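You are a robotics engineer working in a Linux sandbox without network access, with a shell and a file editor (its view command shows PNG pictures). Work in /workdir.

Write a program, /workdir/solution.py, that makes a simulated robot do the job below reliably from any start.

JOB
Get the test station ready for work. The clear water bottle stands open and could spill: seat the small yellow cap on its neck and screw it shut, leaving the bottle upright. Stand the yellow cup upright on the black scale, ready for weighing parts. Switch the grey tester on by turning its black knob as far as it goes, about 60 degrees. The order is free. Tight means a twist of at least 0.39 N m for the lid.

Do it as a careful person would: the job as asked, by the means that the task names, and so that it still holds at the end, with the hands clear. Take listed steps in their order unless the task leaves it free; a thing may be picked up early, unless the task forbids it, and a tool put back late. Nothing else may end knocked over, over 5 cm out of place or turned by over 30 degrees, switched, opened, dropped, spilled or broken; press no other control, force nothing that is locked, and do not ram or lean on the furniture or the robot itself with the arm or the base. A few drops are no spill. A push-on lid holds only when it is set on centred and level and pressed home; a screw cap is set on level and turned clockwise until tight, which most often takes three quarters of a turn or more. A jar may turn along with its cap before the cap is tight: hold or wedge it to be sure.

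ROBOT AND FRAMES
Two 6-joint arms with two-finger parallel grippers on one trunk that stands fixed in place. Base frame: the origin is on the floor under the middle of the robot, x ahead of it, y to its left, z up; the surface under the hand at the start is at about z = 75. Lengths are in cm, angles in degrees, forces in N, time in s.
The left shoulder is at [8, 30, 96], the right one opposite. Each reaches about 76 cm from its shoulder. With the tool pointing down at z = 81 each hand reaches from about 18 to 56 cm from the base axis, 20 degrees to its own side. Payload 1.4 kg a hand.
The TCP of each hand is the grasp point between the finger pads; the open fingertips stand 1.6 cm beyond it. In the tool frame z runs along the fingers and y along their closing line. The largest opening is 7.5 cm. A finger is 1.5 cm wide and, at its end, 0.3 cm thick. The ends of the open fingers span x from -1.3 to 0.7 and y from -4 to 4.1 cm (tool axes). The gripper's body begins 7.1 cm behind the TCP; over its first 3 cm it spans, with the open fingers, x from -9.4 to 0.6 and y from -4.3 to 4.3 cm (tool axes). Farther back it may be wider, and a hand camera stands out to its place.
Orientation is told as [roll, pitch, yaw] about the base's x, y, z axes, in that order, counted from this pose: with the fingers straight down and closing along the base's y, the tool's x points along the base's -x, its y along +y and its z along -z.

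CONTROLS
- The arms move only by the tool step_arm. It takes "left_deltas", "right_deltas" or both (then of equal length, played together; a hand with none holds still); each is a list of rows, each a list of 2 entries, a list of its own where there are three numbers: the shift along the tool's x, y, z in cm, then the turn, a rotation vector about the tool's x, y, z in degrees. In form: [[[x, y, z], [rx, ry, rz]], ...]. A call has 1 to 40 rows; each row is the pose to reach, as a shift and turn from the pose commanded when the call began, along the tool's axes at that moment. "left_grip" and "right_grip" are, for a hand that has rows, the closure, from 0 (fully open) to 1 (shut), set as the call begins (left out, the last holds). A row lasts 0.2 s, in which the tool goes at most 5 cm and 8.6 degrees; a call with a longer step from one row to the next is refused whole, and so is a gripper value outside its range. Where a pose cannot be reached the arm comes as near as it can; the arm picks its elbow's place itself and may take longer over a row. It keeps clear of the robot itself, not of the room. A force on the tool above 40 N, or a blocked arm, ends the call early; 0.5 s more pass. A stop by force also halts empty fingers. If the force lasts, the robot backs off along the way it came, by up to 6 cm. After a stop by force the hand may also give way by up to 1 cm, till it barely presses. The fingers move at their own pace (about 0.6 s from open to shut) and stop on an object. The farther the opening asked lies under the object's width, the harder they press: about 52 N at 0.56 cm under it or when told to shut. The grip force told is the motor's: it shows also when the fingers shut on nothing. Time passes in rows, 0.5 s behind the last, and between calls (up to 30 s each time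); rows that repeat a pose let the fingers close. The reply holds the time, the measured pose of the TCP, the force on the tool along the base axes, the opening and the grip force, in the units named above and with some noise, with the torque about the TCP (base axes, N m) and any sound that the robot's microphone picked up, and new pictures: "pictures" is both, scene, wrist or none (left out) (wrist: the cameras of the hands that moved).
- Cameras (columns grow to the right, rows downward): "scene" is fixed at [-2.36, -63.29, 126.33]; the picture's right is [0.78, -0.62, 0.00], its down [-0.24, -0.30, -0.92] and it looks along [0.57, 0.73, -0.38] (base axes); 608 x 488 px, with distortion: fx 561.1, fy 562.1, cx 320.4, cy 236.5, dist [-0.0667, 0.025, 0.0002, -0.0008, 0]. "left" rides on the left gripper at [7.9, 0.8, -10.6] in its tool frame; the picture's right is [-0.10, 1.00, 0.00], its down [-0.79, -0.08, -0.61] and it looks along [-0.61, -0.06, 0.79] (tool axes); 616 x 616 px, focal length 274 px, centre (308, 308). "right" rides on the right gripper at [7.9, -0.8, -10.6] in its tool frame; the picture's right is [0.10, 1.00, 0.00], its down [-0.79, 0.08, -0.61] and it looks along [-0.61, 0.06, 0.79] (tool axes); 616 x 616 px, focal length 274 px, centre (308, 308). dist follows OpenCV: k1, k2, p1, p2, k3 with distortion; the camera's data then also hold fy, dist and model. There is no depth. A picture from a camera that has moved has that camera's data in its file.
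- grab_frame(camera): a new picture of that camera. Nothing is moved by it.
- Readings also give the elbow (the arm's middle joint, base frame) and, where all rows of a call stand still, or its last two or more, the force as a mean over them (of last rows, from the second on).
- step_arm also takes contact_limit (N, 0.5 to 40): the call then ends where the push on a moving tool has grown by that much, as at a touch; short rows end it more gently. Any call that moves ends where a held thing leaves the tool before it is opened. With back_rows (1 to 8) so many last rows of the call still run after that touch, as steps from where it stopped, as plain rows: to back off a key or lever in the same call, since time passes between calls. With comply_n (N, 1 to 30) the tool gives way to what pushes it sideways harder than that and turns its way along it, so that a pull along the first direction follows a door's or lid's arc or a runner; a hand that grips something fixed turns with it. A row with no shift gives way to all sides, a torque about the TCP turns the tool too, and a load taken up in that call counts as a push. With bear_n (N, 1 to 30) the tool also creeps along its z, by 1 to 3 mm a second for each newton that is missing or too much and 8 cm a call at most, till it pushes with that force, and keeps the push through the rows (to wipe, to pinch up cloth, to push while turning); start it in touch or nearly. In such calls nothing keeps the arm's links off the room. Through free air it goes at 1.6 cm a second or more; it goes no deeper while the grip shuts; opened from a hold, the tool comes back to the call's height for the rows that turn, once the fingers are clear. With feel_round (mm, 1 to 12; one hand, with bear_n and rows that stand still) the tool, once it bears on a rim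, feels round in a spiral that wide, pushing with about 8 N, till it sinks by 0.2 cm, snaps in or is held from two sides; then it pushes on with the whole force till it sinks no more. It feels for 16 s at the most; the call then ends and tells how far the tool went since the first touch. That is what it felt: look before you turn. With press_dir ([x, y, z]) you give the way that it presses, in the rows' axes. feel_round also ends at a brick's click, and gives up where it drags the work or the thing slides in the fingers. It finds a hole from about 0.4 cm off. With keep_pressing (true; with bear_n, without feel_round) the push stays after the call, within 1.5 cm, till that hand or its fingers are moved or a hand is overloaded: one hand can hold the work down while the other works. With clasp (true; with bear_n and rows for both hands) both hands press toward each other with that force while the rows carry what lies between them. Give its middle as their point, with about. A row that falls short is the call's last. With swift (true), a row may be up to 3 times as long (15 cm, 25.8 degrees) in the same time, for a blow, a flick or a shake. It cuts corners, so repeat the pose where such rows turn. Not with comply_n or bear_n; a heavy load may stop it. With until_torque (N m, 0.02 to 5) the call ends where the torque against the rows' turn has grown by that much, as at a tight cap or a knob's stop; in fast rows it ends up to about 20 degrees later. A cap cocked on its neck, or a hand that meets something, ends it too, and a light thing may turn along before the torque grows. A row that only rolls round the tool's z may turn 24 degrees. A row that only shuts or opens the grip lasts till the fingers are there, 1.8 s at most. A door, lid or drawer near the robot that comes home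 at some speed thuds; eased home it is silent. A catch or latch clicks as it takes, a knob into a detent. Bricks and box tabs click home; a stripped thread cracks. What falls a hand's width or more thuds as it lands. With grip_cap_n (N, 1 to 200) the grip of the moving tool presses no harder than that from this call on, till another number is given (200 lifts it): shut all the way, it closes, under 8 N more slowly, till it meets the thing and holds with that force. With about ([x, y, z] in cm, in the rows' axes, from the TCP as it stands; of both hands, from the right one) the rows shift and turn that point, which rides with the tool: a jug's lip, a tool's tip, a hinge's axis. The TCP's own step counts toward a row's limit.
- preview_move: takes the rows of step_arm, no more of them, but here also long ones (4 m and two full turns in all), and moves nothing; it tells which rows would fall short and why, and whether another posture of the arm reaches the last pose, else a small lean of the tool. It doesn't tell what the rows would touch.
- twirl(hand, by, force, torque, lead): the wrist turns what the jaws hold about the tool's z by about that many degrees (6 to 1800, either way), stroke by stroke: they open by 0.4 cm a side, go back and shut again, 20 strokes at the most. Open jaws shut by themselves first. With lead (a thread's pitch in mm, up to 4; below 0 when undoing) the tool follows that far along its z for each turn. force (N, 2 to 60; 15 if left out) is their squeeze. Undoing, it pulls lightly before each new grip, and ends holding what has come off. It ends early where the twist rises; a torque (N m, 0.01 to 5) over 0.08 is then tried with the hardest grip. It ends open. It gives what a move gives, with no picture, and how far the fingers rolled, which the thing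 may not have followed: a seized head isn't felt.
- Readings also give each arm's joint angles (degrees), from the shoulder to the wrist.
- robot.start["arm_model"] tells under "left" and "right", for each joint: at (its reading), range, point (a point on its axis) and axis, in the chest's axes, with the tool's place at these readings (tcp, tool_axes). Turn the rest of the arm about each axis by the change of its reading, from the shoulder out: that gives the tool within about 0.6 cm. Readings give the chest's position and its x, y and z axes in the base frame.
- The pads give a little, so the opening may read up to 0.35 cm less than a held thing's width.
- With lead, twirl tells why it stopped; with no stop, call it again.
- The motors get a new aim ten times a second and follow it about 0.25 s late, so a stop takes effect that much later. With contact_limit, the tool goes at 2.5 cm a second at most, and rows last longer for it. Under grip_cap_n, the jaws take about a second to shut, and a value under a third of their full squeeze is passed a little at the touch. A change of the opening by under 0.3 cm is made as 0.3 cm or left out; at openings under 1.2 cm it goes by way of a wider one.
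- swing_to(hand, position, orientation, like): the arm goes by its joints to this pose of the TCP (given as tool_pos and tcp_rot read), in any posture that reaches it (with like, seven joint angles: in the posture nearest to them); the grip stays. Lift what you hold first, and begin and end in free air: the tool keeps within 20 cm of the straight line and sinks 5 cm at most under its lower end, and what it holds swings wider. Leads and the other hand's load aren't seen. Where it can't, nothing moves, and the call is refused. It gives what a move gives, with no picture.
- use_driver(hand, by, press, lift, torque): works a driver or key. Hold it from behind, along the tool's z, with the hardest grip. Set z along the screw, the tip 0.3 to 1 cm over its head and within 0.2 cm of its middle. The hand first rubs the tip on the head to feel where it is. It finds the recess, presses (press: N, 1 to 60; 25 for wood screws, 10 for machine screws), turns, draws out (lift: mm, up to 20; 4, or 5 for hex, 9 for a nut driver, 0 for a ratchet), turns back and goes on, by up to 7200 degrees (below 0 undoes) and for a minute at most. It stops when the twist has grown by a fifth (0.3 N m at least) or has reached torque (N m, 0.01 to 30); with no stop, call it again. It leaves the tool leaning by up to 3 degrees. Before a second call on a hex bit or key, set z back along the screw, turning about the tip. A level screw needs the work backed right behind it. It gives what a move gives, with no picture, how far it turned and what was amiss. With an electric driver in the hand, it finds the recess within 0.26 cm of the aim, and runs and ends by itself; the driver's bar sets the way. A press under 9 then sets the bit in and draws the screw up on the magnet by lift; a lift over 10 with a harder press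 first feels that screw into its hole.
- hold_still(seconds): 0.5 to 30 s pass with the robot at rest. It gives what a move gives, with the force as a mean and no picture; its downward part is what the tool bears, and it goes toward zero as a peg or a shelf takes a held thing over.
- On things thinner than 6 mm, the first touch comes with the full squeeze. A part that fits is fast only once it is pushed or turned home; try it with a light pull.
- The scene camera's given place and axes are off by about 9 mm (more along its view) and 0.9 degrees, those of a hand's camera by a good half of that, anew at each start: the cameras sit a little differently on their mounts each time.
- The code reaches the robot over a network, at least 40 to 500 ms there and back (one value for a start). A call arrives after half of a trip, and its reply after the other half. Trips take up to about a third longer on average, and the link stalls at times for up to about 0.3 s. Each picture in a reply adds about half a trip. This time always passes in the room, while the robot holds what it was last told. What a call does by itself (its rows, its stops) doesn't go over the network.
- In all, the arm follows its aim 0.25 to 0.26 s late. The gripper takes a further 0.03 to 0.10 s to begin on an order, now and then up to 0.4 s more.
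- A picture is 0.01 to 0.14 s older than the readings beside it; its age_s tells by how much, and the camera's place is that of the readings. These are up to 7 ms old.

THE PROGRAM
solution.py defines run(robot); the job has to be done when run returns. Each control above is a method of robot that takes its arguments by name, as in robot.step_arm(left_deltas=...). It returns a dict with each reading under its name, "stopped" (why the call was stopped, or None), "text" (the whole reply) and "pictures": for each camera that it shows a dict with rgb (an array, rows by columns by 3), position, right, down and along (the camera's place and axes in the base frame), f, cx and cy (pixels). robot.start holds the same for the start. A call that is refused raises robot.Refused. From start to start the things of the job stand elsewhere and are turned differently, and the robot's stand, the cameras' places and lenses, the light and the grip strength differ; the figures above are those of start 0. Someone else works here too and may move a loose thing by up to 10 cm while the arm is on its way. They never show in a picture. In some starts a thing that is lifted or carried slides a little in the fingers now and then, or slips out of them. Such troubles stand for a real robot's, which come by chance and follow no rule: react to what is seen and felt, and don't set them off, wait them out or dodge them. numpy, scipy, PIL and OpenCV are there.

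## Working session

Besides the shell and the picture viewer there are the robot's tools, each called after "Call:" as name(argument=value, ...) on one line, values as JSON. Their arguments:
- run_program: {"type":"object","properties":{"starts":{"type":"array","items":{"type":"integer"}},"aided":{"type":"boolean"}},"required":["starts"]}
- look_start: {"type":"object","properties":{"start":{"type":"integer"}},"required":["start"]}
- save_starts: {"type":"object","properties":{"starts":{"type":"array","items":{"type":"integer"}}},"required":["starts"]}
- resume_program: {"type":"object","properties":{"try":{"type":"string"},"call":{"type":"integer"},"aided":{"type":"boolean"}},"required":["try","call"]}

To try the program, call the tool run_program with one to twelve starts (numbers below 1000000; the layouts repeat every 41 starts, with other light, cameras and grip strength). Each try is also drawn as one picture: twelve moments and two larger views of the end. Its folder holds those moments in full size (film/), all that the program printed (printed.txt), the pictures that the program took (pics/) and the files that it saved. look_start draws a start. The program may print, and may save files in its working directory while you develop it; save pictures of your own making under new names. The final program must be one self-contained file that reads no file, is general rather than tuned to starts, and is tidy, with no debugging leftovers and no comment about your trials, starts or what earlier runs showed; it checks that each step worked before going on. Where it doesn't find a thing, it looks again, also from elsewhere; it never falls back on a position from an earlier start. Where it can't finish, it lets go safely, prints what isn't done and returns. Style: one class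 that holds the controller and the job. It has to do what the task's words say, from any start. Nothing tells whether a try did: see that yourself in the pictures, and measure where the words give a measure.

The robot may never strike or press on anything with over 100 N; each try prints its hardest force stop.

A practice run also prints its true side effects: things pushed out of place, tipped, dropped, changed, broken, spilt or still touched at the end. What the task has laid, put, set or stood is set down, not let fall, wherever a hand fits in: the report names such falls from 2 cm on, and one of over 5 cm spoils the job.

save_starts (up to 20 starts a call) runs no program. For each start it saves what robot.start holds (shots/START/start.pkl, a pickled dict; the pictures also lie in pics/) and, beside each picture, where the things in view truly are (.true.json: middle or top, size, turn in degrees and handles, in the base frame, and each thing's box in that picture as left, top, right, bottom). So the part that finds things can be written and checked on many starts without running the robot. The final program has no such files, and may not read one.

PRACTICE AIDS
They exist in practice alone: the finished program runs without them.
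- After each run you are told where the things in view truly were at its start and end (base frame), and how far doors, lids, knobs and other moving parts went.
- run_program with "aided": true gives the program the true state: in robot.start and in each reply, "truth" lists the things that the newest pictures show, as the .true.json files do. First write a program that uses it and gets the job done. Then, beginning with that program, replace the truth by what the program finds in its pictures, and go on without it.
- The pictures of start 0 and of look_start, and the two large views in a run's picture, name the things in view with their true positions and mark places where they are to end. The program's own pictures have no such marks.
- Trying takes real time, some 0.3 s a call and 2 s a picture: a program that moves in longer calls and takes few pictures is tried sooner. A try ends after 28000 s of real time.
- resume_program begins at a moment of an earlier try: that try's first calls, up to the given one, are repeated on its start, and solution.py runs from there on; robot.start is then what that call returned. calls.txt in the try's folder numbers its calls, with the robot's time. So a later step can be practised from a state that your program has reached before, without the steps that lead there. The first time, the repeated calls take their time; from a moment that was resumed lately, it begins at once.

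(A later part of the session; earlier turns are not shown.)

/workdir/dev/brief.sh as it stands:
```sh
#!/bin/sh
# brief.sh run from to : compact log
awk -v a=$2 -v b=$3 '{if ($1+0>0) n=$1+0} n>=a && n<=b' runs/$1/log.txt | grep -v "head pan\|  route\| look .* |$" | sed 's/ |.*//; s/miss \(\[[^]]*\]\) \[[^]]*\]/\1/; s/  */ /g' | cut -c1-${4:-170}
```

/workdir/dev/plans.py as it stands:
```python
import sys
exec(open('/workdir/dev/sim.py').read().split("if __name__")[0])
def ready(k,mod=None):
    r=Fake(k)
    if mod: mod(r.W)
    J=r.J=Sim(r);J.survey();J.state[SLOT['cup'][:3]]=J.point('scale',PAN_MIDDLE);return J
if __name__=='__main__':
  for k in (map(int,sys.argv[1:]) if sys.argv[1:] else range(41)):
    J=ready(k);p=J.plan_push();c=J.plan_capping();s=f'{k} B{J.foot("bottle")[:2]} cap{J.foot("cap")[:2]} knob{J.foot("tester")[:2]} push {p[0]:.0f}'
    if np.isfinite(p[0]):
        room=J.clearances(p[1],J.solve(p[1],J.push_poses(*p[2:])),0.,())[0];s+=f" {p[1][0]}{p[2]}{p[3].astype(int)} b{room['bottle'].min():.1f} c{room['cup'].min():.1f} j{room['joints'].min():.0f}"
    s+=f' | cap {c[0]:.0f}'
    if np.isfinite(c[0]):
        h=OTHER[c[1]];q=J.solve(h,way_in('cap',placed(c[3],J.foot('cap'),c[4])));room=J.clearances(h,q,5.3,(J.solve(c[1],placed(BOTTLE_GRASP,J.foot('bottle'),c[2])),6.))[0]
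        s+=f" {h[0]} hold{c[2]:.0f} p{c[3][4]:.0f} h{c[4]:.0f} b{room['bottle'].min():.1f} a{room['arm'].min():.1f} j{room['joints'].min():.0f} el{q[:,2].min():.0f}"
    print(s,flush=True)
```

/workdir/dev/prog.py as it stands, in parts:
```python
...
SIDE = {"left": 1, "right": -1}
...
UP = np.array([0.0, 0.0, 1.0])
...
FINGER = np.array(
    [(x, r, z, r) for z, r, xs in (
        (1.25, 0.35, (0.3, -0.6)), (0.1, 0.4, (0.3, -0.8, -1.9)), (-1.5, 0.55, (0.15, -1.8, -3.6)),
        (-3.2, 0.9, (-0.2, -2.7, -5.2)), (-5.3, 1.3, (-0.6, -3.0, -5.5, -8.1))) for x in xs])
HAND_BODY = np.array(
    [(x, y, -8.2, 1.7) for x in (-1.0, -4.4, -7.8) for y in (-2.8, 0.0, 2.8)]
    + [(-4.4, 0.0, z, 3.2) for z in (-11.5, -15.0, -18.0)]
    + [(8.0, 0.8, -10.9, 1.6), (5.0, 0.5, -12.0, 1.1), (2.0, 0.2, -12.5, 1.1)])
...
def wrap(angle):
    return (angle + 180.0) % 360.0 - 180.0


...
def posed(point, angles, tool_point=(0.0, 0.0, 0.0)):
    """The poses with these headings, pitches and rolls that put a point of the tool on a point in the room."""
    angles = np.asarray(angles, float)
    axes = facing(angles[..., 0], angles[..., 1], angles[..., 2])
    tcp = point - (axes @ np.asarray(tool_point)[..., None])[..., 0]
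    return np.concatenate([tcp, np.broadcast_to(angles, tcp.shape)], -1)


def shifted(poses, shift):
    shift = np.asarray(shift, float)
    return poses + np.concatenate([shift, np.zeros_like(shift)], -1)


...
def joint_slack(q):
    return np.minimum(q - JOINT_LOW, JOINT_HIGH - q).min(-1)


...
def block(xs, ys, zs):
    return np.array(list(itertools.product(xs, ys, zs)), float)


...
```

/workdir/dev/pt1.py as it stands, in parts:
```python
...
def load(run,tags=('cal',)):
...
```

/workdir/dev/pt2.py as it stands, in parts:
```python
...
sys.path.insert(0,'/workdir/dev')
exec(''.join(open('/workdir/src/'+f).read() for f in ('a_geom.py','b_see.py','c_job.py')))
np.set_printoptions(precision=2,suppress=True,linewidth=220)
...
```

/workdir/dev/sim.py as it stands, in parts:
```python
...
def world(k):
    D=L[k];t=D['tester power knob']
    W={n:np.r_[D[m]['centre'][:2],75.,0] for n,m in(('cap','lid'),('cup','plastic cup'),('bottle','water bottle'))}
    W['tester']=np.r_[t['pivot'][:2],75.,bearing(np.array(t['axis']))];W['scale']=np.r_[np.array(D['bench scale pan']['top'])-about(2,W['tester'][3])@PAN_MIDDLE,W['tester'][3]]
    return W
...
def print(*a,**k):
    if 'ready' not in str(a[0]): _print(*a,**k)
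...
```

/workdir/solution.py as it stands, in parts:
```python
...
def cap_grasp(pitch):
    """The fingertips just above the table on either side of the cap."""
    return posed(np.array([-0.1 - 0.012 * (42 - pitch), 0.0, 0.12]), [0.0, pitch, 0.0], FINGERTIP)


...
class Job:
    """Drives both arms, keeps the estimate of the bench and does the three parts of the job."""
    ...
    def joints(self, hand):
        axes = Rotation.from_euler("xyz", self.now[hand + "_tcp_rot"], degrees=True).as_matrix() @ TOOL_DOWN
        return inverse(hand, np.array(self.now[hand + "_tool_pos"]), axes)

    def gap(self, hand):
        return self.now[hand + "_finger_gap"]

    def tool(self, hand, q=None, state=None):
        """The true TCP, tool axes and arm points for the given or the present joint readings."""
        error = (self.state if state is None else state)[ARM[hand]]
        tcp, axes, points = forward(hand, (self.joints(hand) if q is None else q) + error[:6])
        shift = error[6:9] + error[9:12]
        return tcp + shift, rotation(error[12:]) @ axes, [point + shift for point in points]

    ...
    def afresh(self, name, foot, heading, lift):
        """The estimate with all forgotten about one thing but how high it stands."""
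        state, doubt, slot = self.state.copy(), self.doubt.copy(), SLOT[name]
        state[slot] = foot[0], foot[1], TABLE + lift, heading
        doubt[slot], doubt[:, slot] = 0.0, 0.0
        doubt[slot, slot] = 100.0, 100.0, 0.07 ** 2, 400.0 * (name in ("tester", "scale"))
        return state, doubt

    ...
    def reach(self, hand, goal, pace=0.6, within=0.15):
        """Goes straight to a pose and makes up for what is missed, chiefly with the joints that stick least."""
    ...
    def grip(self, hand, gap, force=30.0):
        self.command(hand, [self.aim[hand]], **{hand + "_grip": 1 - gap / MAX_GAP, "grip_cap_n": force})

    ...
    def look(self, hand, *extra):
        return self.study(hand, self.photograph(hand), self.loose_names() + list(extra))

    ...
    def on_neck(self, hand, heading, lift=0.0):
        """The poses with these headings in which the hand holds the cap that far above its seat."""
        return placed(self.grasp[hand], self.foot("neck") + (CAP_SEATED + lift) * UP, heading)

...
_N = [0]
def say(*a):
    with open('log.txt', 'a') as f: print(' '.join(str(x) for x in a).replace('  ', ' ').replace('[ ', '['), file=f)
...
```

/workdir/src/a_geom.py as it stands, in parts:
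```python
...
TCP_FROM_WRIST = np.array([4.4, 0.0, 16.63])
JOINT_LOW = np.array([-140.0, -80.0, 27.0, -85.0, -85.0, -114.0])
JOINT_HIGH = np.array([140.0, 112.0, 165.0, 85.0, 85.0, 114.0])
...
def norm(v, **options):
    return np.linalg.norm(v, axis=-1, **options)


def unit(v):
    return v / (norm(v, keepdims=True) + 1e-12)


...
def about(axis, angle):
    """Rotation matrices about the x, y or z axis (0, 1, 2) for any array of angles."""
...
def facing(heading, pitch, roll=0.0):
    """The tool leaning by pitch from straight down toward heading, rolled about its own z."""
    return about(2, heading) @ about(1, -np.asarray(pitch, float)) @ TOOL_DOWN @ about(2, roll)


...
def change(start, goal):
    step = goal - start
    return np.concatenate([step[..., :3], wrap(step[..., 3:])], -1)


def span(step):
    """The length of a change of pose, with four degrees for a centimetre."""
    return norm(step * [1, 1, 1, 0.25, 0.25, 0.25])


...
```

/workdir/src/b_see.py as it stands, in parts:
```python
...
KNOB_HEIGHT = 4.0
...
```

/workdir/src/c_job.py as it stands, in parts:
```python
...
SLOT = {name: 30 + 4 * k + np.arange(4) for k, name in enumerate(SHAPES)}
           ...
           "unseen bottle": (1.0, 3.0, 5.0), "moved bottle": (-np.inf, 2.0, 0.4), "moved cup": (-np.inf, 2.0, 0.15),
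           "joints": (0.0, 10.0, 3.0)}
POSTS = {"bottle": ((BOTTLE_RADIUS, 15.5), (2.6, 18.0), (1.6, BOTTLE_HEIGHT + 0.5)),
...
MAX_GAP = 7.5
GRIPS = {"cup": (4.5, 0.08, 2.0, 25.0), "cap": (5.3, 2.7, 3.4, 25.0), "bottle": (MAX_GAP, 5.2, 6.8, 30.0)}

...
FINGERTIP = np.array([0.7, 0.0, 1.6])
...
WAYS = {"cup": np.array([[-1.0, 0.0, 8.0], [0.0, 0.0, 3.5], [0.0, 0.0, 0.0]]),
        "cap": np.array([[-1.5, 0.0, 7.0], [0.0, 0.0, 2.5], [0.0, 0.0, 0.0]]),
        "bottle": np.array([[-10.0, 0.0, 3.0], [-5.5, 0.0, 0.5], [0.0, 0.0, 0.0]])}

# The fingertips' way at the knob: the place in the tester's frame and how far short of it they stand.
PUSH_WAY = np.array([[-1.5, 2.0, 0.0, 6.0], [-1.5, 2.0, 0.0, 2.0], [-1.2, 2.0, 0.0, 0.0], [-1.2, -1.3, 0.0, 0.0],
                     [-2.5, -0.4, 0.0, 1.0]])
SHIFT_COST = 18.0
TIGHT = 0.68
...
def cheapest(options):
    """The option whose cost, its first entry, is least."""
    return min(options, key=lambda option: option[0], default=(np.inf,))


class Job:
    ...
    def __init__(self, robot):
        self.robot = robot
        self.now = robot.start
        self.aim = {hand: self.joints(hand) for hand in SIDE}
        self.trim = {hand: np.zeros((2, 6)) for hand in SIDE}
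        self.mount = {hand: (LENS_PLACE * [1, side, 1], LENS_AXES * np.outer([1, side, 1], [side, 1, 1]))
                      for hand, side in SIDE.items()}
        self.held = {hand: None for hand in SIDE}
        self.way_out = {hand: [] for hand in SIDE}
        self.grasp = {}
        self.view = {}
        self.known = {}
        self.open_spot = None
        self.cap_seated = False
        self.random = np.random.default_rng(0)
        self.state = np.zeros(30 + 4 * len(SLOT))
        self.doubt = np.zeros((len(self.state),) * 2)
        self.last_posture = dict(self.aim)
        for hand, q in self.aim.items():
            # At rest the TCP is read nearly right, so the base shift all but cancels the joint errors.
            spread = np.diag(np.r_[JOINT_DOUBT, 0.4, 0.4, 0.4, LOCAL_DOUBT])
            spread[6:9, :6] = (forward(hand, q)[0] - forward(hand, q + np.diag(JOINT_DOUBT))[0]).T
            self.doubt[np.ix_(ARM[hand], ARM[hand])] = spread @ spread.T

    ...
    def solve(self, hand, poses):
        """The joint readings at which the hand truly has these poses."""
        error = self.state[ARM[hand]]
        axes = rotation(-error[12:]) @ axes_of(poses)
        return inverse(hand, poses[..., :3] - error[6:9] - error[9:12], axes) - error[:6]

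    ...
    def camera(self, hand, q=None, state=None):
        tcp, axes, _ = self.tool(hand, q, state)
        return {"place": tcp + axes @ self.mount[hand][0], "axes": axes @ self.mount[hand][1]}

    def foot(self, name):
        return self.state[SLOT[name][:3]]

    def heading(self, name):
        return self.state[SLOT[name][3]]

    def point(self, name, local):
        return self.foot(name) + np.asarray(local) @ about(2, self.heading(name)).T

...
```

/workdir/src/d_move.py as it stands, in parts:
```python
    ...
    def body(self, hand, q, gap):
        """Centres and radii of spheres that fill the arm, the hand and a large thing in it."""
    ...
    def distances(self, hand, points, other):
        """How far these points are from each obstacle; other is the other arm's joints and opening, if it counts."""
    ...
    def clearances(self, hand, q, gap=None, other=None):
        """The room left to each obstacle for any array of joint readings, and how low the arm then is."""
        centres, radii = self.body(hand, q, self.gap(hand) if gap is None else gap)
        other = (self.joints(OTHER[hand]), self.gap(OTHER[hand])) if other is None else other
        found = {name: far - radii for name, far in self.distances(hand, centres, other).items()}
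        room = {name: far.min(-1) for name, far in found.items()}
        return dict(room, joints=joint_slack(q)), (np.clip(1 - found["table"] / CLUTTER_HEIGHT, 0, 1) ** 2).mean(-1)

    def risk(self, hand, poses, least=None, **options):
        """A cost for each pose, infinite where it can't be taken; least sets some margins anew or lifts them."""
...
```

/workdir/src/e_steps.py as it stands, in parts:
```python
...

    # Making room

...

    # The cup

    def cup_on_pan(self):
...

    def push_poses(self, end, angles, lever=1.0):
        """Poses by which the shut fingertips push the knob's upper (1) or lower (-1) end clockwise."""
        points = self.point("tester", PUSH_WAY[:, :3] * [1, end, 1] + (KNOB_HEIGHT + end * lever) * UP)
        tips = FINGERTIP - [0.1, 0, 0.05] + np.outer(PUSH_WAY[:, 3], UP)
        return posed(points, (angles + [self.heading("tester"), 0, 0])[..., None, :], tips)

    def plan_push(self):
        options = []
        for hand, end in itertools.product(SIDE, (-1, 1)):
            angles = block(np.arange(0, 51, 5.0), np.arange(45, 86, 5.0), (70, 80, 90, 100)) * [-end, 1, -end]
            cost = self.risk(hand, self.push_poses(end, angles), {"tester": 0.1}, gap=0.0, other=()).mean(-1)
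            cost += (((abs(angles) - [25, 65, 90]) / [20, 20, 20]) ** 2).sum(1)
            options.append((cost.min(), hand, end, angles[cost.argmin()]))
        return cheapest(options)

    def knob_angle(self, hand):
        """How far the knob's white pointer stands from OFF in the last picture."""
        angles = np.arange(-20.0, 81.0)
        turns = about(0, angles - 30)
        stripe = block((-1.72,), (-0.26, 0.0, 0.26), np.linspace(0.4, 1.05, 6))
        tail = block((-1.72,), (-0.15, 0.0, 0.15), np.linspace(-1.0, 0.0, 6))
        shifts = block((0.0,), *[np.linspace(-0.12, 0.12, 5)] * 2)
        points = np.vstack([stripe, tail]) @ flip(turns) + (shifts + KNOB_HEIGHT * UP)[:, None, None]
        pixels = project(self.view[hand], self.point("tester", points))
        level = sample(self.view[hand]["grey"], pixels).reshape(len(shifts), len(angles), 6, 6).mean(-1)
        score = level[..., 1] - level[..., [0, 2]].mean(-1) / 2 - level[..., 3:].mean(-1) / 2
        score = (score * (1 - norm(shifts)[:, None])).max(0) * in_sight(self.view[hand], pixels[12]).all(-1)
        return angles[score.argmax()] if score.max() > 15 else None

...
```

View /workdir/pics/k.png

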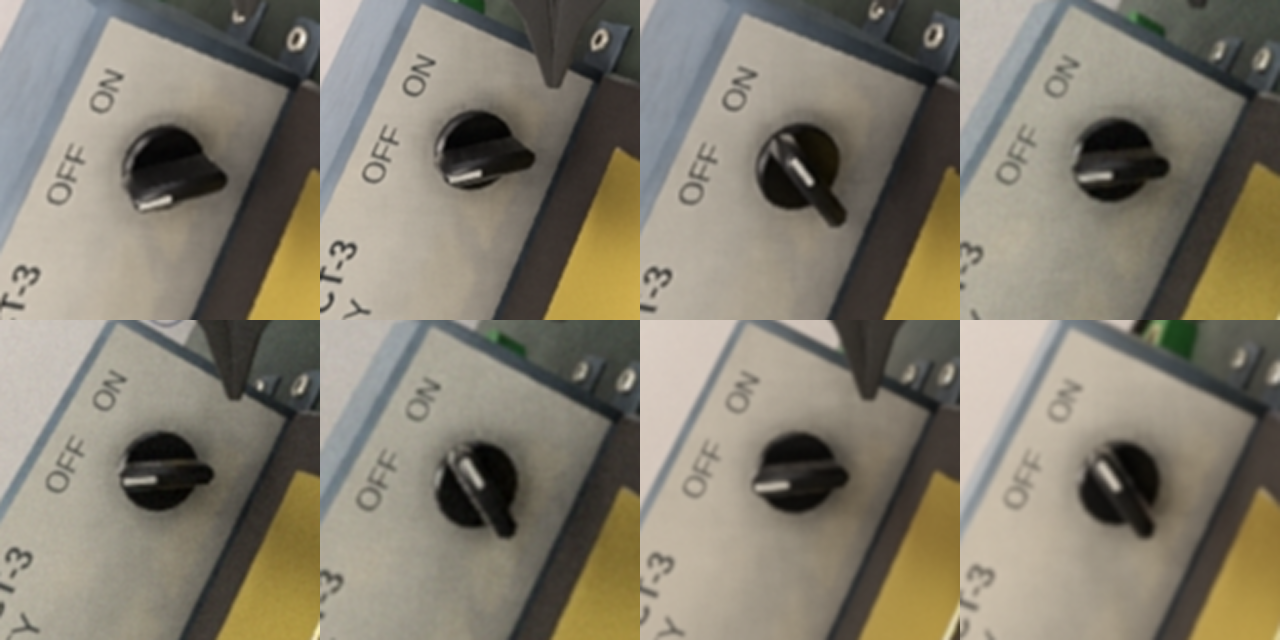

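```bash
cd /workdir; export OMP_NUM_THREADS=1; cat > dev/t2.py <<'E'
exec(open('/workdir/dev/plans.py').read().split("if __name__=='__main__':\n  for")[0])
for k in (0,1,5,18,19,28,4,20):
  J=ready(k);W=world(k);out=[]
  for roll in (30,40,50,60,70,110):
      angles=block(np.arange(20,56,2.5),np.arange(40,86,2.5),(roll,))
      P=J.push_poses(-1,angles);q=J.solve('right',P);ok=(joint_slack(q)>0).all(-1)
      if not ok.any(): continue
      room=J.clearances('right',q[ok],0.,())[0];R={n:v.min(-1) for n,v in room.items()};A=angles[ok]
      good=(R['tester']>0.0)&(R['table']>.5)&(R['scale']>.5)&(R['cup']>1)
      if not good.any(): continue
      sc=np.where(good,np.minimum(R['bottle'],5)+np.minimum(R['joints'],8)/8+np.minimum(R['cup'],3)/3,-9);i=sc.argmax()
      out.append(f"{A[i].astype(int)} b{R['bottle'][i]:.1f} c{R['cup'][i]:.0f} t{R['tester'][i]:.1f} T{R['table'][i]:.1f} j{R['joints'][i]:.0f}")
  print(k,';'.join(out))
E
python dev/t2.py
```

```text
0 [37 62 30] b5.2 c5 t0.1 T1.1 j1;[37 65 40] b4.0 c4 t0.1 T1.1 j14;[40 70 50] b3.6 c3 t0.1 T0.6 j26;[40 72 60] b2.8 c2 t0.1 T1.0 j30;[40 70 70] b2.1 c2 t0.0 T2.5 j31
1 [37 62 30] b3.5 c5 t0.1 T1.1 j38;[37 65 40] b2.4 c4 t0.1 T1.1 j43;[40 70 50] b2.0 c3 t0.1 T0.6 j40;[40 72 60] b1.2 c2 t0.1 T1.0 j32;[40 70 70] b0.7 c2 t0.0 T2.5 j34
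5 [40 70 50] b3.1 c3 t0.1 T0.6 j9;[40 70 60] b2.7 c2 t0.0 T1.5 j13;[40 70 70] b2.1 c2 t0.0 T2.5 j16
18 [37 62 30] b0.8 c5 t0.1 T1.1 j1;[37 65 40] b-0.2 c4 t0.1 T1.1 j14;[40 70 50] b-0.4 c3 t0.1 T0.6 j26;[25 65 60] b-0.8 c5 t0.5 T2.6 j7;[27 60 70] b-0.0 c4 t0.4 T2.6 j7
19 [37 62 30] b4.0 c5 t0.1 T1.1 j1;[37 65 40] b2.9 c4 t0.1 T1.1 j14;[40 70 50] b2.5 c3 t0.1 T0.6 j26;[40 72 60] b1.7 c2 t0.1 T1.0 j30;[40 70 70] b1.1 c2 t0.0 T2.5 j31
28 [37 62 30] b-0.1 c5 t0.1 T1.1 j1;[37 65 40] b-1.2 c4 t0.1 T1.1 j14;[40 70 50] b-1.4 c3 t0.1 T0.6 j26;[22 67 60] b-1.5 c5 t0.6 T2.1 j6;[30 60 70] b-1.0 c4 t0.3 T2.6 j11
4 [37 62 30] b5.2 c5 t0.1 T1.1 j38;[37 65 40] b4.1 c4 t0.1 T1.1 j43;[40 70 50] b3.7 c3 t0.1 T0.6 j40;[40 72 60] b2.9 c2 t0.1 T1.0 j32;[40 70 70] b2.2 c2 t0.0 T2.5 j34
20 [37 62 30] b4.0 c5 t0.1 T1.1 j1;[37 65 40] b2.9 c4 t0.1 T1.1 j14;[40 70 50] b2.8 c3 t0.1 T0.6 j26;[40 70 60] b2.0 c2 t0.0 T1.5 j29;[40 70 70] b1.5 c2 t0.0 T2.5 j31
```

```bash
cd /workdir; export OMP_NUM_THREADS=1; cat > dev/t5.py <<'E'
exec(open('/workdir/dev/plans.py').read().split("if __name__=='__main__':\n  for")[0])
for k in (26,30,32,35,16,17,21,8,27,36,0,12):
  J=ready(k);out=[]
  for hand in SIDE:
   for roll in (0,180):
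      angles=block(np.arange(-180,180,4.),np.arange(0,55,3.),(roll,))
      tip=FINGERTIP if roll==0 else FINGERTIP*[-1.1,1,1]
      P=posed(J.foot('cap')+[0,0,.12],angles,tip);P=shifted(P[:,None],np.outer([0,3,7],UP));q=J.solve(hand,P);ok=(joint_slack(q)>0).all(-1)
      if not ok.any(): continue
      room=J.clearances(hand,q[ok],5.,())[0];R={n:v.min(-1) for n,v in room.items()};A=angles[ok];el=q[ok][...,2].min(-1)
      good=(R['table']>-.1)&(R['tester']>.5)
      if not good.any(): continue
      sc=np.where(good,np.minimum(R['bottle'],5)+np.minimum(R['joints'],10)/8,-9)
      for side in (-1,1):
        s2=np.where(np.sign(wrap(A[:,0]+10))==side,sc,-9);i=s2.argmax()
        if s2[i]>-3: out.append(f"{hand[0]}{A[i].astype(int)} b{R['bottle'][i]:.1f} j{R['joints'][i]:.0f} el{el[i]:.0f}")
  print(k,'; '.join(out))
E
python dev/t5.py
```

```text
26 l[-12  36   0] b-0.8 j16 el43; l[40 54  0] b1.6 j16 el43
30 l[-72  54   0] b0.5 j21 el48; l[ 0 27  0] b-0.3 j16 el43; l[-72  36 180] b1.9 j7 el44
32 l[-12  30   0] b0.3 j27 el54; l[56 54  0] b1.7 j13 el40; l[-72  27 180] b-2.8 j5 el32; l[ 56  36 180] b3.2 j7 el34
35 l[-12  36   0] b0.2 j42 el69; l[56 54  0] b3.6 j13 el40; l[-76  36 180] b-0.9 j2 el29; l[ 56  36 180] b4.8 j7 el34
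16 l[-68  27   0] b1.4 j12 el39; l[56 54  0] b2.9 j21 el48; l[-84  27 180] b-0.4 j12 el39; l[ 56  36 180] b4.2 j17 el46
17 l[-84  48   0] b2.5 j15 el42; l[56 42  0] b3.4 j12 el39; l[-84  36 180] b2.5 j17 el44; l[ 56  36 180] b3.4 j17 el46
21 l[-72  54   0] b2.1 j21 el48; l[-8 30  0] b-0.3 j27 el54; l[-72  36 180] b2.6 j7 el44; l[ 56  36 180] b-1.0 j7 el34
8 l[-76  54   0] b2.8 j8 el35; l[ 8 27  0] b1.4 j14 el41; l[-72  36 180] b3.8 j7 el44; l[ 56  36 180] b-3.8 j7 el34
27 l[-76  54   0] b3.0 j8 el35; l[-8 27  0] b1.2 j17 el44; l[-72  36 180] b3.7 j7 el44
36 l[-72  54   0] b3.8 j21 el48; l[ 0 27  0] b2.8 j16 el43; l[-72  36 180] b5.2 j7 el44; l[ 56  36 180] b-3.5 j7 el34
0 l[-72  51   0] b5.0 j18 el45; l[-8 27  0] b2.7 j17 el44; l[-72  36 180] b5.7 j7 el44
12 l[-72  54   0] b5.5 j21 el48; l[ 0 27  0] b3.4 j16 el43; l[-72  36 180] b6.1 j7 el44
```

```bash
cd /workdir; export OMP_NUM_THREADS=1; cat build.sh; cat > dev/res.py <<'E'
"""res.py RUN CALL script.py : solution.py that restores the Job of that moment and runs the script's test(J)."""
import sys,pickle,base64,subprocess,numpy as np
run,n,script=sys.argv[1],int(sys.argv[2]),sys.argv[3]
subprocess.run(['/workdir/build.sh'])
log=pickle.load(open(f'/workdir/runs/{run}/log.pkl','rb'));l=[x for x in log if x['n']==n][0]
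k=[x for x in log if x['n']==n+1];k=k[0] if k else l
d={x:k[x] for x in('state','doubt','grasp','mount','known')};d['held']=l['held'];d['aim']=l['aim']
s=open('/workdir/solution.py').read()
s+=f"\nimport base64\n_D=_pk.loads(base64.b64decode({base64.b64encode(pickle.dumps(d))!r}))\n"+open(script).read()+f'''
def _run(robot):
    J=Job(robot);J.__dict__.update(_D);_N[0]={n};J.last_posture={{h:J.joints(h) for h in SIDE}};test(J)
'''
open('/workdir/solution.py','w').write(s)
E
dev/brief.sh 023_start205 62 88 130 | grep -v true
cat > dev/x1.py <<'E'
def test(J):
    h='left';g=cap_grasp(42);J.grasp[h]=g;J.state,J.doubt=J.afresh('neck',J.foot('bottle'),0,0);J.known['neck']=0
    J.grip(h,5.3)
    for lift in (4,1.5):
        (J.travel if lift>3 else J.reach)(h,J.on_neck(h,0.,lift));J.look(h,'neck')
    for lift in (0,-.4,-.8,-1.2,-1.6,-2.0,-2.5):
        J.reach(h,J.on_neck(h,0.,lift));J.look(h,'neck');tcp,ax,_=J.tool(h);J.grip(h,2.0,8.);say('tip',tcp+ax@FINGERTIP-J.foot('neck'),'gap',J.gap(h));J.look(h);J.grip(h,4.5)
E
python dev/res.py 023_start205 67 dev/x1.py
```

```text
#!/bin/sh
cd /workdir
cat src/[a-z]_*.py > dev/prog.py
if [ "$1" = final ]; then cp dev/prog.py solution.py; else cat dev/prog.py dev/hooks.py > solution.py; fi
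python3 -m pyflakes dev/prog.py 2>/dev/null; python3 -c "import ast;ast.parse(open('solution.py').read())"; wc -l dev/prog.py
62 look r bottle[0.25 0.14]
63 165s go r [57.7 5.2 86.4 53.7 85.3 -0.1] [-0.04 -0.2 -0.06] F [-6 -3 4] Tz 0.06 0.01 gap 7.49 
64 166s go r [57.7 5.3 86.4 53.3 85.1 -0.2] [0.03 -0.04 -0.09] F [-4 -3 2] Tz 0.04 0.0 gap 7.49 
65 look r bottle[0.21 0.16]
66 171s go r [60.9 9.9 85.9 54. 84.8 0.1] [-0.01 0.06 -0.13] F [-9 -5 3] Tz 0.01 -0.02 gap 7.49 
67 173s grip r 0.0 -> 6.08 25.1
== take left cap [-0.78 0. 1.68 0. 50. 0. ] -75.28227856326676
68 174s grip l 5.3 -> 5.54 0.1
69 181s go l [62.4 23. 83.5 -75. 49.6 0.1] [-0.08 0.03 -0.21] F [-8 -2 0] Tz 0.03 0.02 gap 5.26 
70 look l cap[0.16 0.21] tester[0.33 0.08]
71 185s go l [62.2 21.4 78.2 -76.9 50. -2.4] [-0.66 -0.07 -1.05] F [-6 -1 1] Tz -0.02 0.02 gap 5.26 
72 187s go l [63.5 21.5 80.2 -74.7 52.3 1.8] [0.64 0.06 1.05] F [0 -1 -1] Tz 0.02 -0.01 gap 5.26 
73 188s go l [62.4 21.6 78.7 -76.6 49.5 -2. ] [-0.47 0.13 -0.57] F [-8 -1 1] Tz 0.0 -0.01 gap 5.26 
74 190s go l [63.2 21.3 79.5 -74.8 50.9 1.2] [0.39 -0.07 0.36] F [6 2 -1] Tz 0.03 -0.01 gap 5.26 
75 look l cap[0.12 0.22] tester[0.31 0.09]
76 194s go l [63.1 21.4 76.9 -75. 50.1 0.8] [0.27 -0.11 0.15] F [0 0 2] Tz -0.01 0.0 gap 5.26 
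77 195s go l [62.7 21.6 76.6 -75.4 49.5 -0.6] [-0.16 0.17 -0.2 ] F [5 0 1] Tz 0.05 0.03 gap 5.22 
78 197s go l [62.8 21.4 76.6 -75.5 50. -0.1] [0.03 -0.08 -0.08] F [6 1 1] Tz -0.05 -0.01 gap 5.26 
79 199s grip l 0.0 -> 3.1 25.6
80 202s go l [63. 21.2 81. -75.4 50.4 0.4] [0.13 -0.06 0.2 ] F [0 0 -1] Tz 0.01 0.01 gap 3.06 
81 look l tester[0.31 0.1 ]
== seat_cap left 4.845654025619055
82 207s go l [58.7 23.8 91.4 -67.1 36. -8.6] [0.02 -0.17 0.06] F [12 1 2] Tz -0.06 0.0 gap 3.06 
83 211s go l [57.5 15. 106.1 -14. 50.4 4.4] [-0.1 0.06 0.25] F [1 0 0] Tz -0.06 0.01 gap 3.06 
84 214s go l [58.8 9.9 101. 4.6 49.8 -0.2] [0.02 -0.02 -0.34] F [-6 4 -2] Tz -0.11 0.0 gap 3.06 
85 look l neck[0.35 0.15]
86 217s go l [59.7 10.2 98.8 4.9 49.6 0.1] [-0.08 0.12 -0.25] F [0 0 2] Tz 0.05 0.01 gap 3.06 
87 219s go l [59.8 10. 99. 5.1 50.4 -0. ] [0.03 -0.02 -0.04] F [-4 2 -2] Tz -0.07 -0.03 gap 3.06 
88 look l neck[0.39 0.18]
1307 dev/prog.py
```

Call:
resume_program(try="023_start205", call=67, aided=true)

```text
start 205: the program ran to its end; ended at 266 s after 53 calls; force stops 0; side effects: water bottle is still touched; picture: runs/024_start205/film.png
truly, at the start (base frame, cm): plastic cup middle [36.9, -5.9, 80.0], turned -5.0 degrees; bench scale pan top [62.8, -23.2, 76.8], turned -135.0 degrees; tester power knob middle [74.2, -6.6, 79.0], turned to 0.0 degrees (shut 0.0, open 60.0); water bottle middle [60.7, 9.7, 85.6], turned -34.0 degrees; rubber stamp middle [43.8, -39.6, 78.9], turned -125.0 degrees; batch card middle [33.9, -32.5, 75.1], turned -131.0 degrees; marker pen middle [49.5, -32.5, 75.9], turned -50.0 degrees; test switch lever middle [42.5, -21.2, 75.3], turned to -0.0 degrees (shut 0.0, open 16.0); test switch middle [43.5, -20.2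, 75.3], turned -135.0 degrees; sponge middle [38.2, -49.5, 76.6]; ink pad middle [25.3, -42.6, 75.8], turned -135.0 degrees; bench scale middle [61.5, -21.9, 75.9], turned -135.0 degrees; switch wire middle [54.2, -10.7, 75.1]; lid middle [62.9, 20.5, 75.6], turned -135.0 degrees; switch wire middle [52.9, -9.4, 75.1]; parts bin middle [61.9, -53.4, 81.2], turned -135.0 degrees
truly, at the end (base frame, cm): plastic cup middle [63.3, -23.0, 81.8], turned -48.0 degrees; water bottle middle [60.8, 9.8, 85.7], turned -35.0 degrees; front wire end of the test switch middle [62.1, 1.2, 75.1], turned 50.0 degrees; lid middle [62.9, 20.5, 75.6], turned -135.0 degrees; thin wire end middle [66.8, 24.8, 75.1], turned -124.0 degrees; plug block middle [78.1, 12.1, 75.7], turned -136.0 degrees; plug block middle [81.0, 9.9, 75.4], turned -131.0 degrees; switch wire middle [52.9, -9.4, 75.1]; switch wire middle [54.2, -10.7, 75.1]; black wire middle [83.8, 16.8, 75.3]; red wire middle [85.2, 15.8, 75.3]; switch wire middle [74.9, 34.4, 75.1]; black wire middle [89.5, 11.1, 75.3]; red wire middle [90.9, 10.1, 75.3]; ferrite core middle [89.9, 21.8, 75.7], turned -132.0 degrees; bench scale middle [61.5, -21.9, 75.9], turned -135.0 degrees
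truly, parts that move: tester power knob turns from 0 (shut) to 60 (open) degrees: 0 at the start, 0 to 60 on the way, 60 at the end; test switch lever turns from 0 (shut) to 16 (open) degrees: -0 at the start, -0 to -0 on the way, -0 at the end; top bench pedestal drawer slides from 0 (shut) to 455 (open) mm: 0 at the start, 0 to 0 on the way, 0 at the end
```

```bash
cd /workdir; grep "tip\|TEXT.*heard\|neck\[" runs/024_start205/log.txt | cut -c1-120; ls runs/024_start205/pics | tail -5; python - <<'E'
import cv2,glob,numpy as np
f=sorted(glob.glob('/workdir/runs/024_start205/pics/*left.png'))
print(len(f))
ims=[cv2.resize(cv2.imread(x)[200:440,190:430][::-1,::-1],(420,420),interpolation=cv2.INTER_CUBIC) for x in (f[-15],f[-14],f[-13],f[-9],f[-5],f[-1])]
cv2.imwrite('/workdir/pics/k.png',np.vstack([np.hstack(ims[:3]),np.hstack(ims[3:])]))
E
```

```text
71  look l neck[0.32 0.09] | neck:1.0:5 neck:1.0:5
74  look l neck[0.37 0.08] | neck:1.0:5 neck:1.0:6
79  look l cap[0.21 0.18] neck[0.36 0.2 ] | cap:1.0:5 cap:1.0:6 neck:1.0:4 neck:1.0:6
tip [-0.16 -0.23 20.52] gap 2.56
85  look l cap[0.31 0.48] neck[0.7 0.44] | cap:1.0:6 cap:1.0:27 neck:1.0:7 neck:1.0:37
tip [-0.31 -0.24 20.51] gap 2.52
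93  look l cap[0.31 0.47] neck[0.74 0.42] | cap:1.0:4 cap:1.0:6 neck:1.0:3 neck:1.0:4
tip [-0.21 0.1 19.46] gap 2.59
101  look l cap[0.31 0.47] neck[0.72 0.33] | cap:1.0:6 cap:1.0:7 neck:1.0:4 neck:1.0:5
tip [0.03 0.1 20.03] gap 2.52
106  look l cap[0.36 0.42] neck[0.79 0.28] | cap:1.0:4 cap:1.0:11 neck:0.9:4 neck:0.9:9
tip [-0.16 0.18 19.11] gap 2.59
111  look l cap[0.34 0.45] neck[0.82 0.29] | cap:1.0:5 cap:1.0:5 neck:0.9:3 neck:0.9:6
tip [-0.06 -0.07 18.75] gap 2.63
117  look l cap[0.34 0.48] neck[1.92 0.1 ] | cap:1.0:6 cap:1.0:9 neck:0.9:10 neck:0.9:36
tip [-1.26 0.13 18.32] gap 2.74
143_left.png
147_left.json
147_left.png
149_left.json
149_left.png
16
```

View /workdir/pics/k.png

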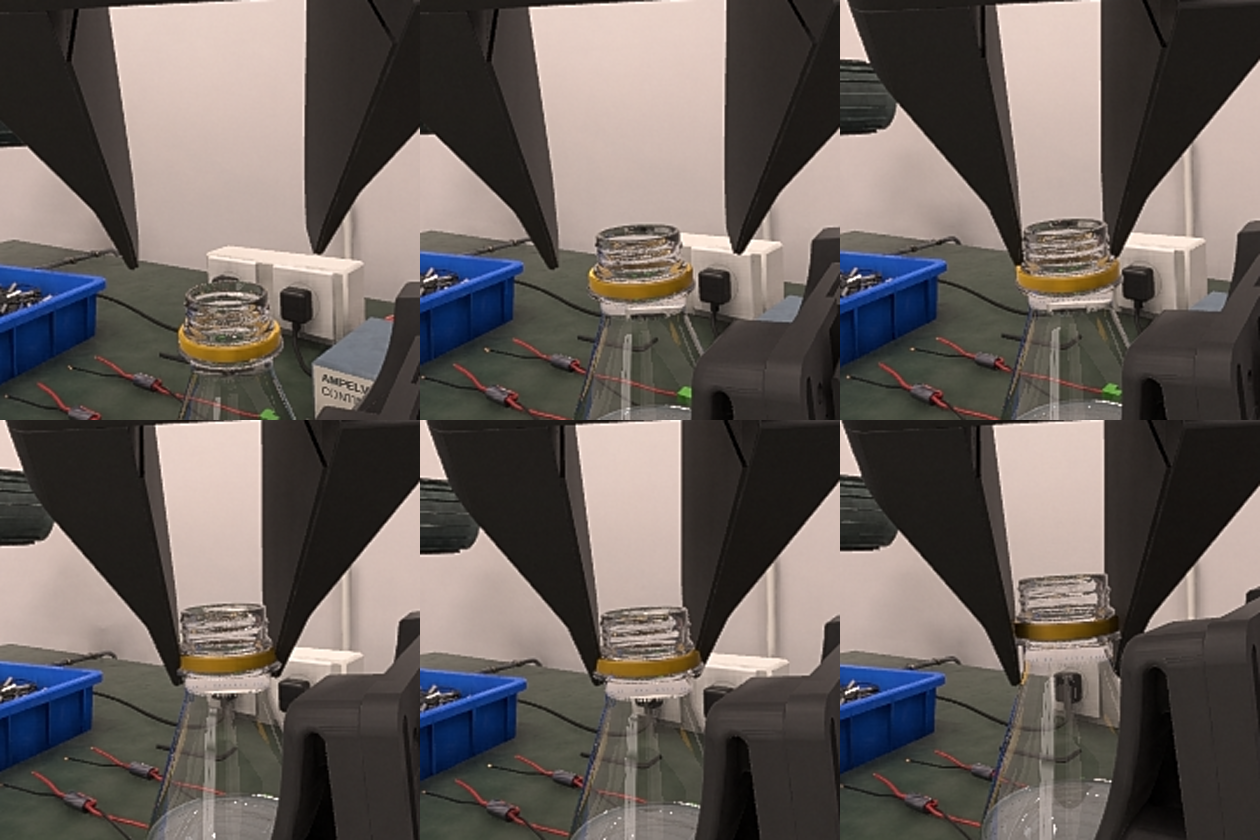

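```bash
cd /workdir; export OMP_NUM_THREADS=1; cat > dev/t5.py <<'E'
exec(open('/workdir/dev/plans.py').read().split("if __name__=='__main__':\n  for")[0])
nf=len(FINGER)
def pn(i): return f'fin{FINGER[i%nf,0]:.0f},{FINGER[i%nf,2]:.0f}' if i<2*nf else f'body{HAND_BODY[i-2*nf,0]:.0f},{HAND_BODY[i-2*nf,2]:.0f}' if i<2*nf+len(HAND_BODY) else f'link{i-2*nf-len(HAND_BODY)}'
for k in (26,30,32,35,16,17,21,8):
  J=ready(k);hand='left'
  for roll in (0,180):
      angles=block(np.arange(-180,180,2.),np.arange(0,55,2.),(roll,))
      tip=FINGERTIP if roll==0 else FINGERTIP*[-1.1,1,1]
      P=posed(J.foot('cap')+[0,0,.12],angles,tip);P=shifted(P[:,None],np.outer([0,2.5,7],UP));q=J.solve(hand,P);ok=(joint_slack(q)>6).all(-1)
      if not ok.any(): continue
      c,r=J.body(hand,q[ok],4.4);D=J.distances(hand,c,());b=D['bottle']-r;T=(D['table']-r).min((1,2));A=angles[ok]
      sc=np.where(T>-.05,b.min((1,2)),-9);i=sc.argmax()
      print(k,A[i].astype(int),[f'{b[i,j].min():.1f} {pn(b[i,j].argmin())}' for j in range(3)],'el',q[ok][i,:,2].round(0),'cam T',(D['table']-r)[i,0,2*nf:].min().round(1))
E
python dev/t5.py
```

```text
26 [42 54  0] ['2.0 fin-6,-5', '2.0 fin-6,-5', '2.1 fin-6,-5'] el [43. 42. 38.] cam T -0.0
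30 [-76  54   0] ['0.9 fin-8,-5', '0.9 fin-8,-5', '1.5 fin-8,-5'] el [42. 41. 35.] cam T -0.0
30 [-72  36 180] ['2.2 fin0,1', '2.2 fin0,1', '2.2 fin0,1'] el [47. 47. 44.] cam T 2.2
32 [56 54  0] ['2.0 fin-8,-5', '2.0 fin-8,-5', '2.6 fin-6,-5'] el [45. 44. 40.] cam T -0.0
32 [ 56  36 180] ['3.5 fin-0,-3', '3.5 fin-0,-3', '3.5 fin-0,-3'] el [38. 38. 34.] cam T 2.2
35 [56 54  0] ['3.9 fin-8,-5', '3.9 fin-8,-5', '4.3 fin-6,-5'] el [45. 44. 40.] cam T -0.0
35 [ 56  36 180] ['5.1 fin-1,-5', '5.1 fin-1,-5', '5.1 fin-1,-5'] el [38. 38. 34.] cam T 2.2
16 [60 54  0] ['3.3 fin-8,-5', '3.3 fin-8,-5', '3.9 fin-6,-5'] el [41. 40. 34.] cam T -0.0
16 [ 58  36 180] ['4.6 fin-0,-3', '4.6 fin-0,-3', '4.6 fin-0,-3'] el [43. 43. 40.] cam T 2.2
17 [60 54  0] ['3.8 fin-6,-5', '3.8 fin-6,-5', '3.9 fin-6,-5'] el [41. 40. 34.] cam T -0.0
17 [ 58  36 180] ['3.9 fin-1,-5', '3.9 fin-1,-5', '3.9 fin-1,-5'] el [43. 43. 40.] cam T 2.2
21 [-74  52   0] ['2.5 fin-6,-5', '2.5 fin-6,-5', '2.6 fin-6,-5'] el [46. 45. 40.] cam T 0.5
21 [-74  36 180] ['3.1 fin-1,-5', '3.1 fin-1,-5', '3.1 fin-1,-5'] el [41. 41. 38.] cam T 2.2
8 [-76  54   0] ['3.1 fin-8,-5', '3.1 fin-8,-5', '3.7 fin-8,-5'] el [42. 41. 35.] cam T -0.0
8 [-74  36 180] ['4.1 fin0,1', '4.1 fin0,1', '4.1 fin0,1'] el [41. 41. 38.] cam T 2.2
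```

```bash
cd /workdir; export OMP_NUM_THREADS=1; mkdir -p dev/old; cp -r src dev/old/src_c4; python - <<'E'
import re
def sub(f,a,b,c=1):
    s=open(f).read();assert s.count(a)>=1,(f,a);open(f,'w').write(s.replace(a,b,c))
A,B,C,D,E=['src/'+x for x in('a_geom.py','b_see.py','c_job.py','d_move.py','e_steps.py')]
sub(A,"[-140.0, -80.0, 27.0,","[-140.0, -80.0, 31.0,")
sub(C,'"joints": (0.0, 10.0, 3.0)','"joints": (0.0, 10.0, 4.0)')
sub(C,'"cap": (5.3, 2.7, 3.4, 25.0)','"cap": (4.7, 2.8, 3.4, 25.0)')
sub(C,'[[-1.5, 0.0, 7.0], [0.0, 0.0, 2.5], [0.0, 0.0, 0.0]]','[[-1.0, 0.0, 7.0], [0.0, 0.0, 3.0], [0.0, 0.0, 0.0]]')
sub(C,'[[-10.0, 0.0, 3.0], [-5.5, 0.0, 0.5], [0.0, 0.0, 0.0]]','[[-12.0, 0.0, 3.0], [-8.5, 0.0, 0.7], [0.0, 0.0, 0.0]]')
s=open(C).read();i=s.index("# The fingertips' way at the knob");j=s.index("TIGHT =")
s=s[:i]+'''# The fingertips' way at the knob: the place in the tester's frame and how far short of it they stand.
PUSH_WAY = np.array([[-0.8, 2.0, 0.0, 6.0], [-0.8, 2.0, 0.0, 2.0], [-0.5, 2.0, 0.0, 0.0], [-0.5, -1.3, 0.0, 0.0],
                     [-1.4, 0.3, 0.0, 1.0]])
'''+s[j:];open(C,'w').write(s)
sub(C,"        self.open_spot = None\n","")
s=open(E).read()
i=s.index("    # Making room");j=s.index("    # The cup\n");s=s[:i]+s[j:]
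i=s.index("    def push_poses");j=s.index("    def knob_angle")
s=s[:i]+'''    def push_poses(self, end, angles, lever=1.0):
        """Poses by which the shut fingertips push the knob's upper (1) or lower (-1) end clockwise."""
        corner = 0.7 * abs(facing(angles[..., 0], angles[..., 1], angles[..., 2])[..., None, :, 0])
        points = (PUSH_WAY[:, :3] + corner * [-1, 1, 0]) * [1, end, 1] + (KNOB_HEIGHT + end * lever) * UP
        tips = np.outer(PUSH_WAY[:, 3] + FINGERTIP[2], UP)
        return posed(self.point("tester", points), (angles + [self.heading("tester"), 0, 0])[..., None, :], tips)

    def plan_push(self):
        """The fingers push with their edge, coming from the front, or with their end, coming from the side."""
        options = []
        around = block(np.arange(-20, 21, 5.0), np.arange(-15, 21, 5.0), np.arange(-20, 21, 10.0))
        for hand, end, (usual, extra) in itertools.product(SIDE, (-1, 1), (((22, 65, 85), 0.0), ((68, 62, -85), 3.0))):
            angles = (around + usual) * [-end, 1, -end]
            cost = self.risk(hand, self.push_poses(end, angles), {"tester": 0.1}, gap=0.0, other=()).mean(-1)
            cost += extra + (norm(around) / 20) ** 2
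            options.append((cost.min(), hand, end, angles[cost.argmin()]))
        return cheapest(options)

    def knob_view(self, hand, near):
        """A pose close to the given one from which the camera has the knob's face before it."""
        knob = self.point("tester", KNOB_HEIGHT * UP)
        angles = block(np.arange(-50, 51, 10.0) + self.heading("tester"), (45, 55, 65), np.arange(-90, 91, 30.0))
        poses = np.vstack([near] + [posed(knob, angles, (2.0, 0.0, far)) for far in (7.0, 11.0)])
        sight = unit(knob - self.camera(hand, self.solve(hand, poses))["place"]) @ about(2, self.heading("tester"))
        cost = self.risk(hand, poses, gap=0.0) + span(change(near, poses)) / 8 + 100 * np.maximum(0.75 - sight[:, 0], 0)
        return poses[cost.argmin()]

'''+s[j:]
open(E,'w').write(s)
E
cat > dev/t2.py <<'E'
exec(open('/workdir/dev/plans.py').read().split("if __name__=='__main__':\n  for")[0])
for k in range(41):
  J=ready(k);W=world(k);s=f'{k}'
  for cup in ('pan','start'):
    if cup=='start': J.state[SLOT['cup']]=W['cup']
    p=J.plan_push();s+=f' | {p[0]:.0f}'
    if np.isfinite(p[0]):
        P=J.push_poses(*p[2:]);room=J.clearances(p[1],J.solve(p[1],P),0.,())[0];s+=f" {p[1][0]}{p[2]}{p[3].astype(int)} b{room['bottle'].min():.1f} c{room['cup'].min():.1f} j{room['joints'].min():.0f}"
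        if cup=='start': v=J.knob_view(p[1],P[0]);s+=f" view {span(change(v,P[0])):.0f} {(v[3:]-[J.heading('tester'),0,0]).astype(int)} {J.risk(p[1],v,gap=0.):.0f}"
  print(s)
E
./build.sh; python dev/t2.py
```

```text
1278 dev/prog.py
0 | 14 r-1[  68   52 -105] b6.2 c1.6 j8 | 9 r-1[ 68  57 -85] b6.7 c9.0 j15 view 30 [40 55 30] 1
1 | 13 r-1[  68   47 -105] b5.3 c2.7 j7 | 10 r-1[ 68  57 -85] b5.9 c11.7 j27 view 30 [40 55 30] 1
2 | 9 r-1[27 60 75] b3.6 c4.0 j6 | 8 r-1[32 55 85] b4.7 c9.9 j4 view 4 [40 55 90] 2
3 | 7 r-1[27 60 75] b6.7 c4.0 j6 | 6 r-1[27 60 75] b6.7 c7.2 j6 view 8 [50 65 60] 0
4 | 13 r-1[  68   47 -105] b6.6 c2.7 j7 | 10 r-1[ 73  52 -85] b7.7 c6.5 j22 view 30 [40 55 30] 2
5 | 19 r-1[37 60 95] b1.4 c2.6 j4 | 10 r-1[ 73  62 -85] b7.8 c7.6 j6 view 31 [40 55 30] 1
6 | 7 r-1[27 60 75] b5.6 c4.0 j6 | 7 r-1[32 60 75] b5.1 c8.9 j13 view 6 [40 55 60] 1
7 | 7 r-1[32 60 75] b7.7 c3.6 j13 | 8 r-1[32 55 75] b8.3 c3.7 j1 view 7 [30 45 60] 0
8 | 8 r-1[27 60 75] b4.7 c4.0 j6 | 7 r-1[32 60 75] b5.7 c7.5 j13 view 7 [50 65 90] 0
9 | 11 r-1[32 55 85] b4.0 c3.5 j4 | 10 r-1[ 78  57 -85] b8.7 c7.9 j18 view 31 [40 55 30] 4
10 | 6 l1[-32  65 -75] b8.2 c15.2 j50 | 6 l1[-32  65 -75] b8.2 c33.7 j50 view 0 [-32  65 -75] 0
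11 | 10 r-1[32 55 85] b3.5 c3.4 j6 | 9 r-1[ 68  52 -85] b9.6 c5.8 j27 view 31 [30 45 30] 1
12 | 13 r-1[37 60 85] b3.1 c3.0 j11 | 9 r-1[ 73  57 -85] b9.2 c7.2 j17 view 30 [40 55 30] 1
13 | 6 r-1[27 60 75] b12.6 c4.0 j6 | 6 r-1[27 60 75] b12.6 c12.1 j6 view 0 [27 60 75] 1
14 | 8 r-1[27 60 75] b4.6 c4.0 j6 | 7 r-1[32 60 75] b5.1 c6.4 j13 view 7 [50 65 90] 1
15 | 6 r-1[22 60 75] b6.3 c4.5 j7 | 6 r-1[27 60 75] b5.9 c8.5 j13 view 8 [50 65 60] 0
16 | 6 r-1[22 60 75] b17.6 c4.5 j7 | 5 r-1[22 60 75] b17.6 c13.2 j7 view 6 [20 55 60] 0
17 | 6 r-1[22 60 75] b15.7 c4.5 j7 | 5 r-1[22 60 75] b15.7 c11.8 j7 view 6 [20 55 60] 0
18 | 15 r-1[  68   52 -105] b5.0 c1.6 j8 | 10 r-1[ 73  57 -85] b5.7 c9.6 j17 view 30 [50 65 30] 2
19 | 14 r-1[  68   52 -105] b5.6 c1.6 j8 | 10 r-1[ 73  57 -85] b6.7 c7.2 j17 view 30 [40 55 30] 1
20 | 13 r-1[32 55 85] b1.9 c3.5 j4 | 9 r-1[ 78  57 -85] b8.9 c12.8 j18 view 31 [40 55 30] 2
21 | 6 r-1[27 60 75] b10.0 c4.0 j6 | 6 r-1[27 60 75] b10.0 c7.2 j6 view 6 [30 55 60] 0
22 | 6 r-1[22 60 75] b7.2 c4.6 j12 | 7 r-1[27 50 75] b8.1 c5.1 j11 view 7 [40 45 60] 0
23 | 14 r-1[  68   52 -105] b7.7 c1.6 j8 | 9 r-1[ 73  57 -85] b8.8 c9.9 j17 view 30 [40 65 30] 1
24 | 6 r1[ -7  55 -85] b6.5 c13.9 j13 | 5 r-1[22 60 75] b9.6 c10.5 j16 view 0 [22 60 75] 1
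25 | 6 r-1[22 60 75] b6.4 c4.6 j12 | 6 r-1[22 60 75] b6.4 c5.3 j12 view 8 [40 55 60] 0
26 | 8 r-1[32 65 75] b18.7 c3.5 j2 | 7 r-1[32 65 75] b18.7 c4.6 j2 view 0 [32 65 75] 1
27 | 8 r-1[32 60 75] b5.1 c3.6 j13 | 7 r-1[32 60 75] b5.1 c7.2 j13 view 7 [50 65 90] 0
28 | 16 r-1[ 83  52 -95] b6.4 c1.3 j5 | 10 r-1[ 78  57 -85] b5.3 c13.1 j18 view 30 [50 65 30] 3
29 | 5 l1[-22  65 -85] b13.7 c15.3 j40 | 5 l1[-22  65 -85] b13.7 c25.5 j40 view 0 [-22  65 -85] 0
30 | 7 r-1[27 60 75] b7.1 c4.0 j6 | 7 r-1[32 55 85] b8.4 c4.3 j4 view 4 [40 55 90] 0
31 | 6 r-1[22 60 75] b14.3 c4.6 j12 | 6 r-1[22 55 75] b15.0 c6.5 j10 view 5 [20 55 60] 0
32 | 6 r-1[27 60 75] b17.8 c4.0 j6 | 6 r-1[27 60 75] b17.8 c7.4 j6 view 0 [27 60 75] 1
33 | 5 l1[-22  65 -85] b19.2 c15.3 j30 | 5 l1[-22  65 -85] b19.2 c11.0 j30 view 0 [-22  65 -85] 0
34 | 5 l1[-17  65 -85] b19.4 c15.3 j12 | 5 l1[-17  65 -85] b19.4 c23.8 j12 view 0 [-17  65 -85] 0
35 | 6 r-1[27 60 75] b18.9 c4.0 j6 | 6 r-1[27 60 75] b18.9 c8.1 j6 view 0 [27 60 75] 1
36 | 7 r-1[27 60 75] b5.6 c4.0 j6 | 6 r-1[27 60 75] b5.6 c7.3 j6 view 8 [50 65 60] 0
37 | 11 r-1[32 55 75] b4.6 c3.5 j1 | 10 r-1[ 78  57 -85] b8.7 c13.0 j18 view 39 [30 45 60] 1
38 | 6 r-1[27 60 75] b9.7 c4.0 j17 | 6 r-1[27 60 75] b9.7 c10.5 j17 view 6 [30 55 60] 0
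39 | 6 r-1[27 60 75] b8.8 c4.0 j6 | 6 r-1[27 60 75] b8.8 c8.0 j6 view 8 [30 45 60] 0
40 | 6 r-1[27 60 75] b8.4 c4.0 j6 | 6 r-1[32 60 75] b9.3 c9.3 j13 view 8 [30 45 60] 0
```

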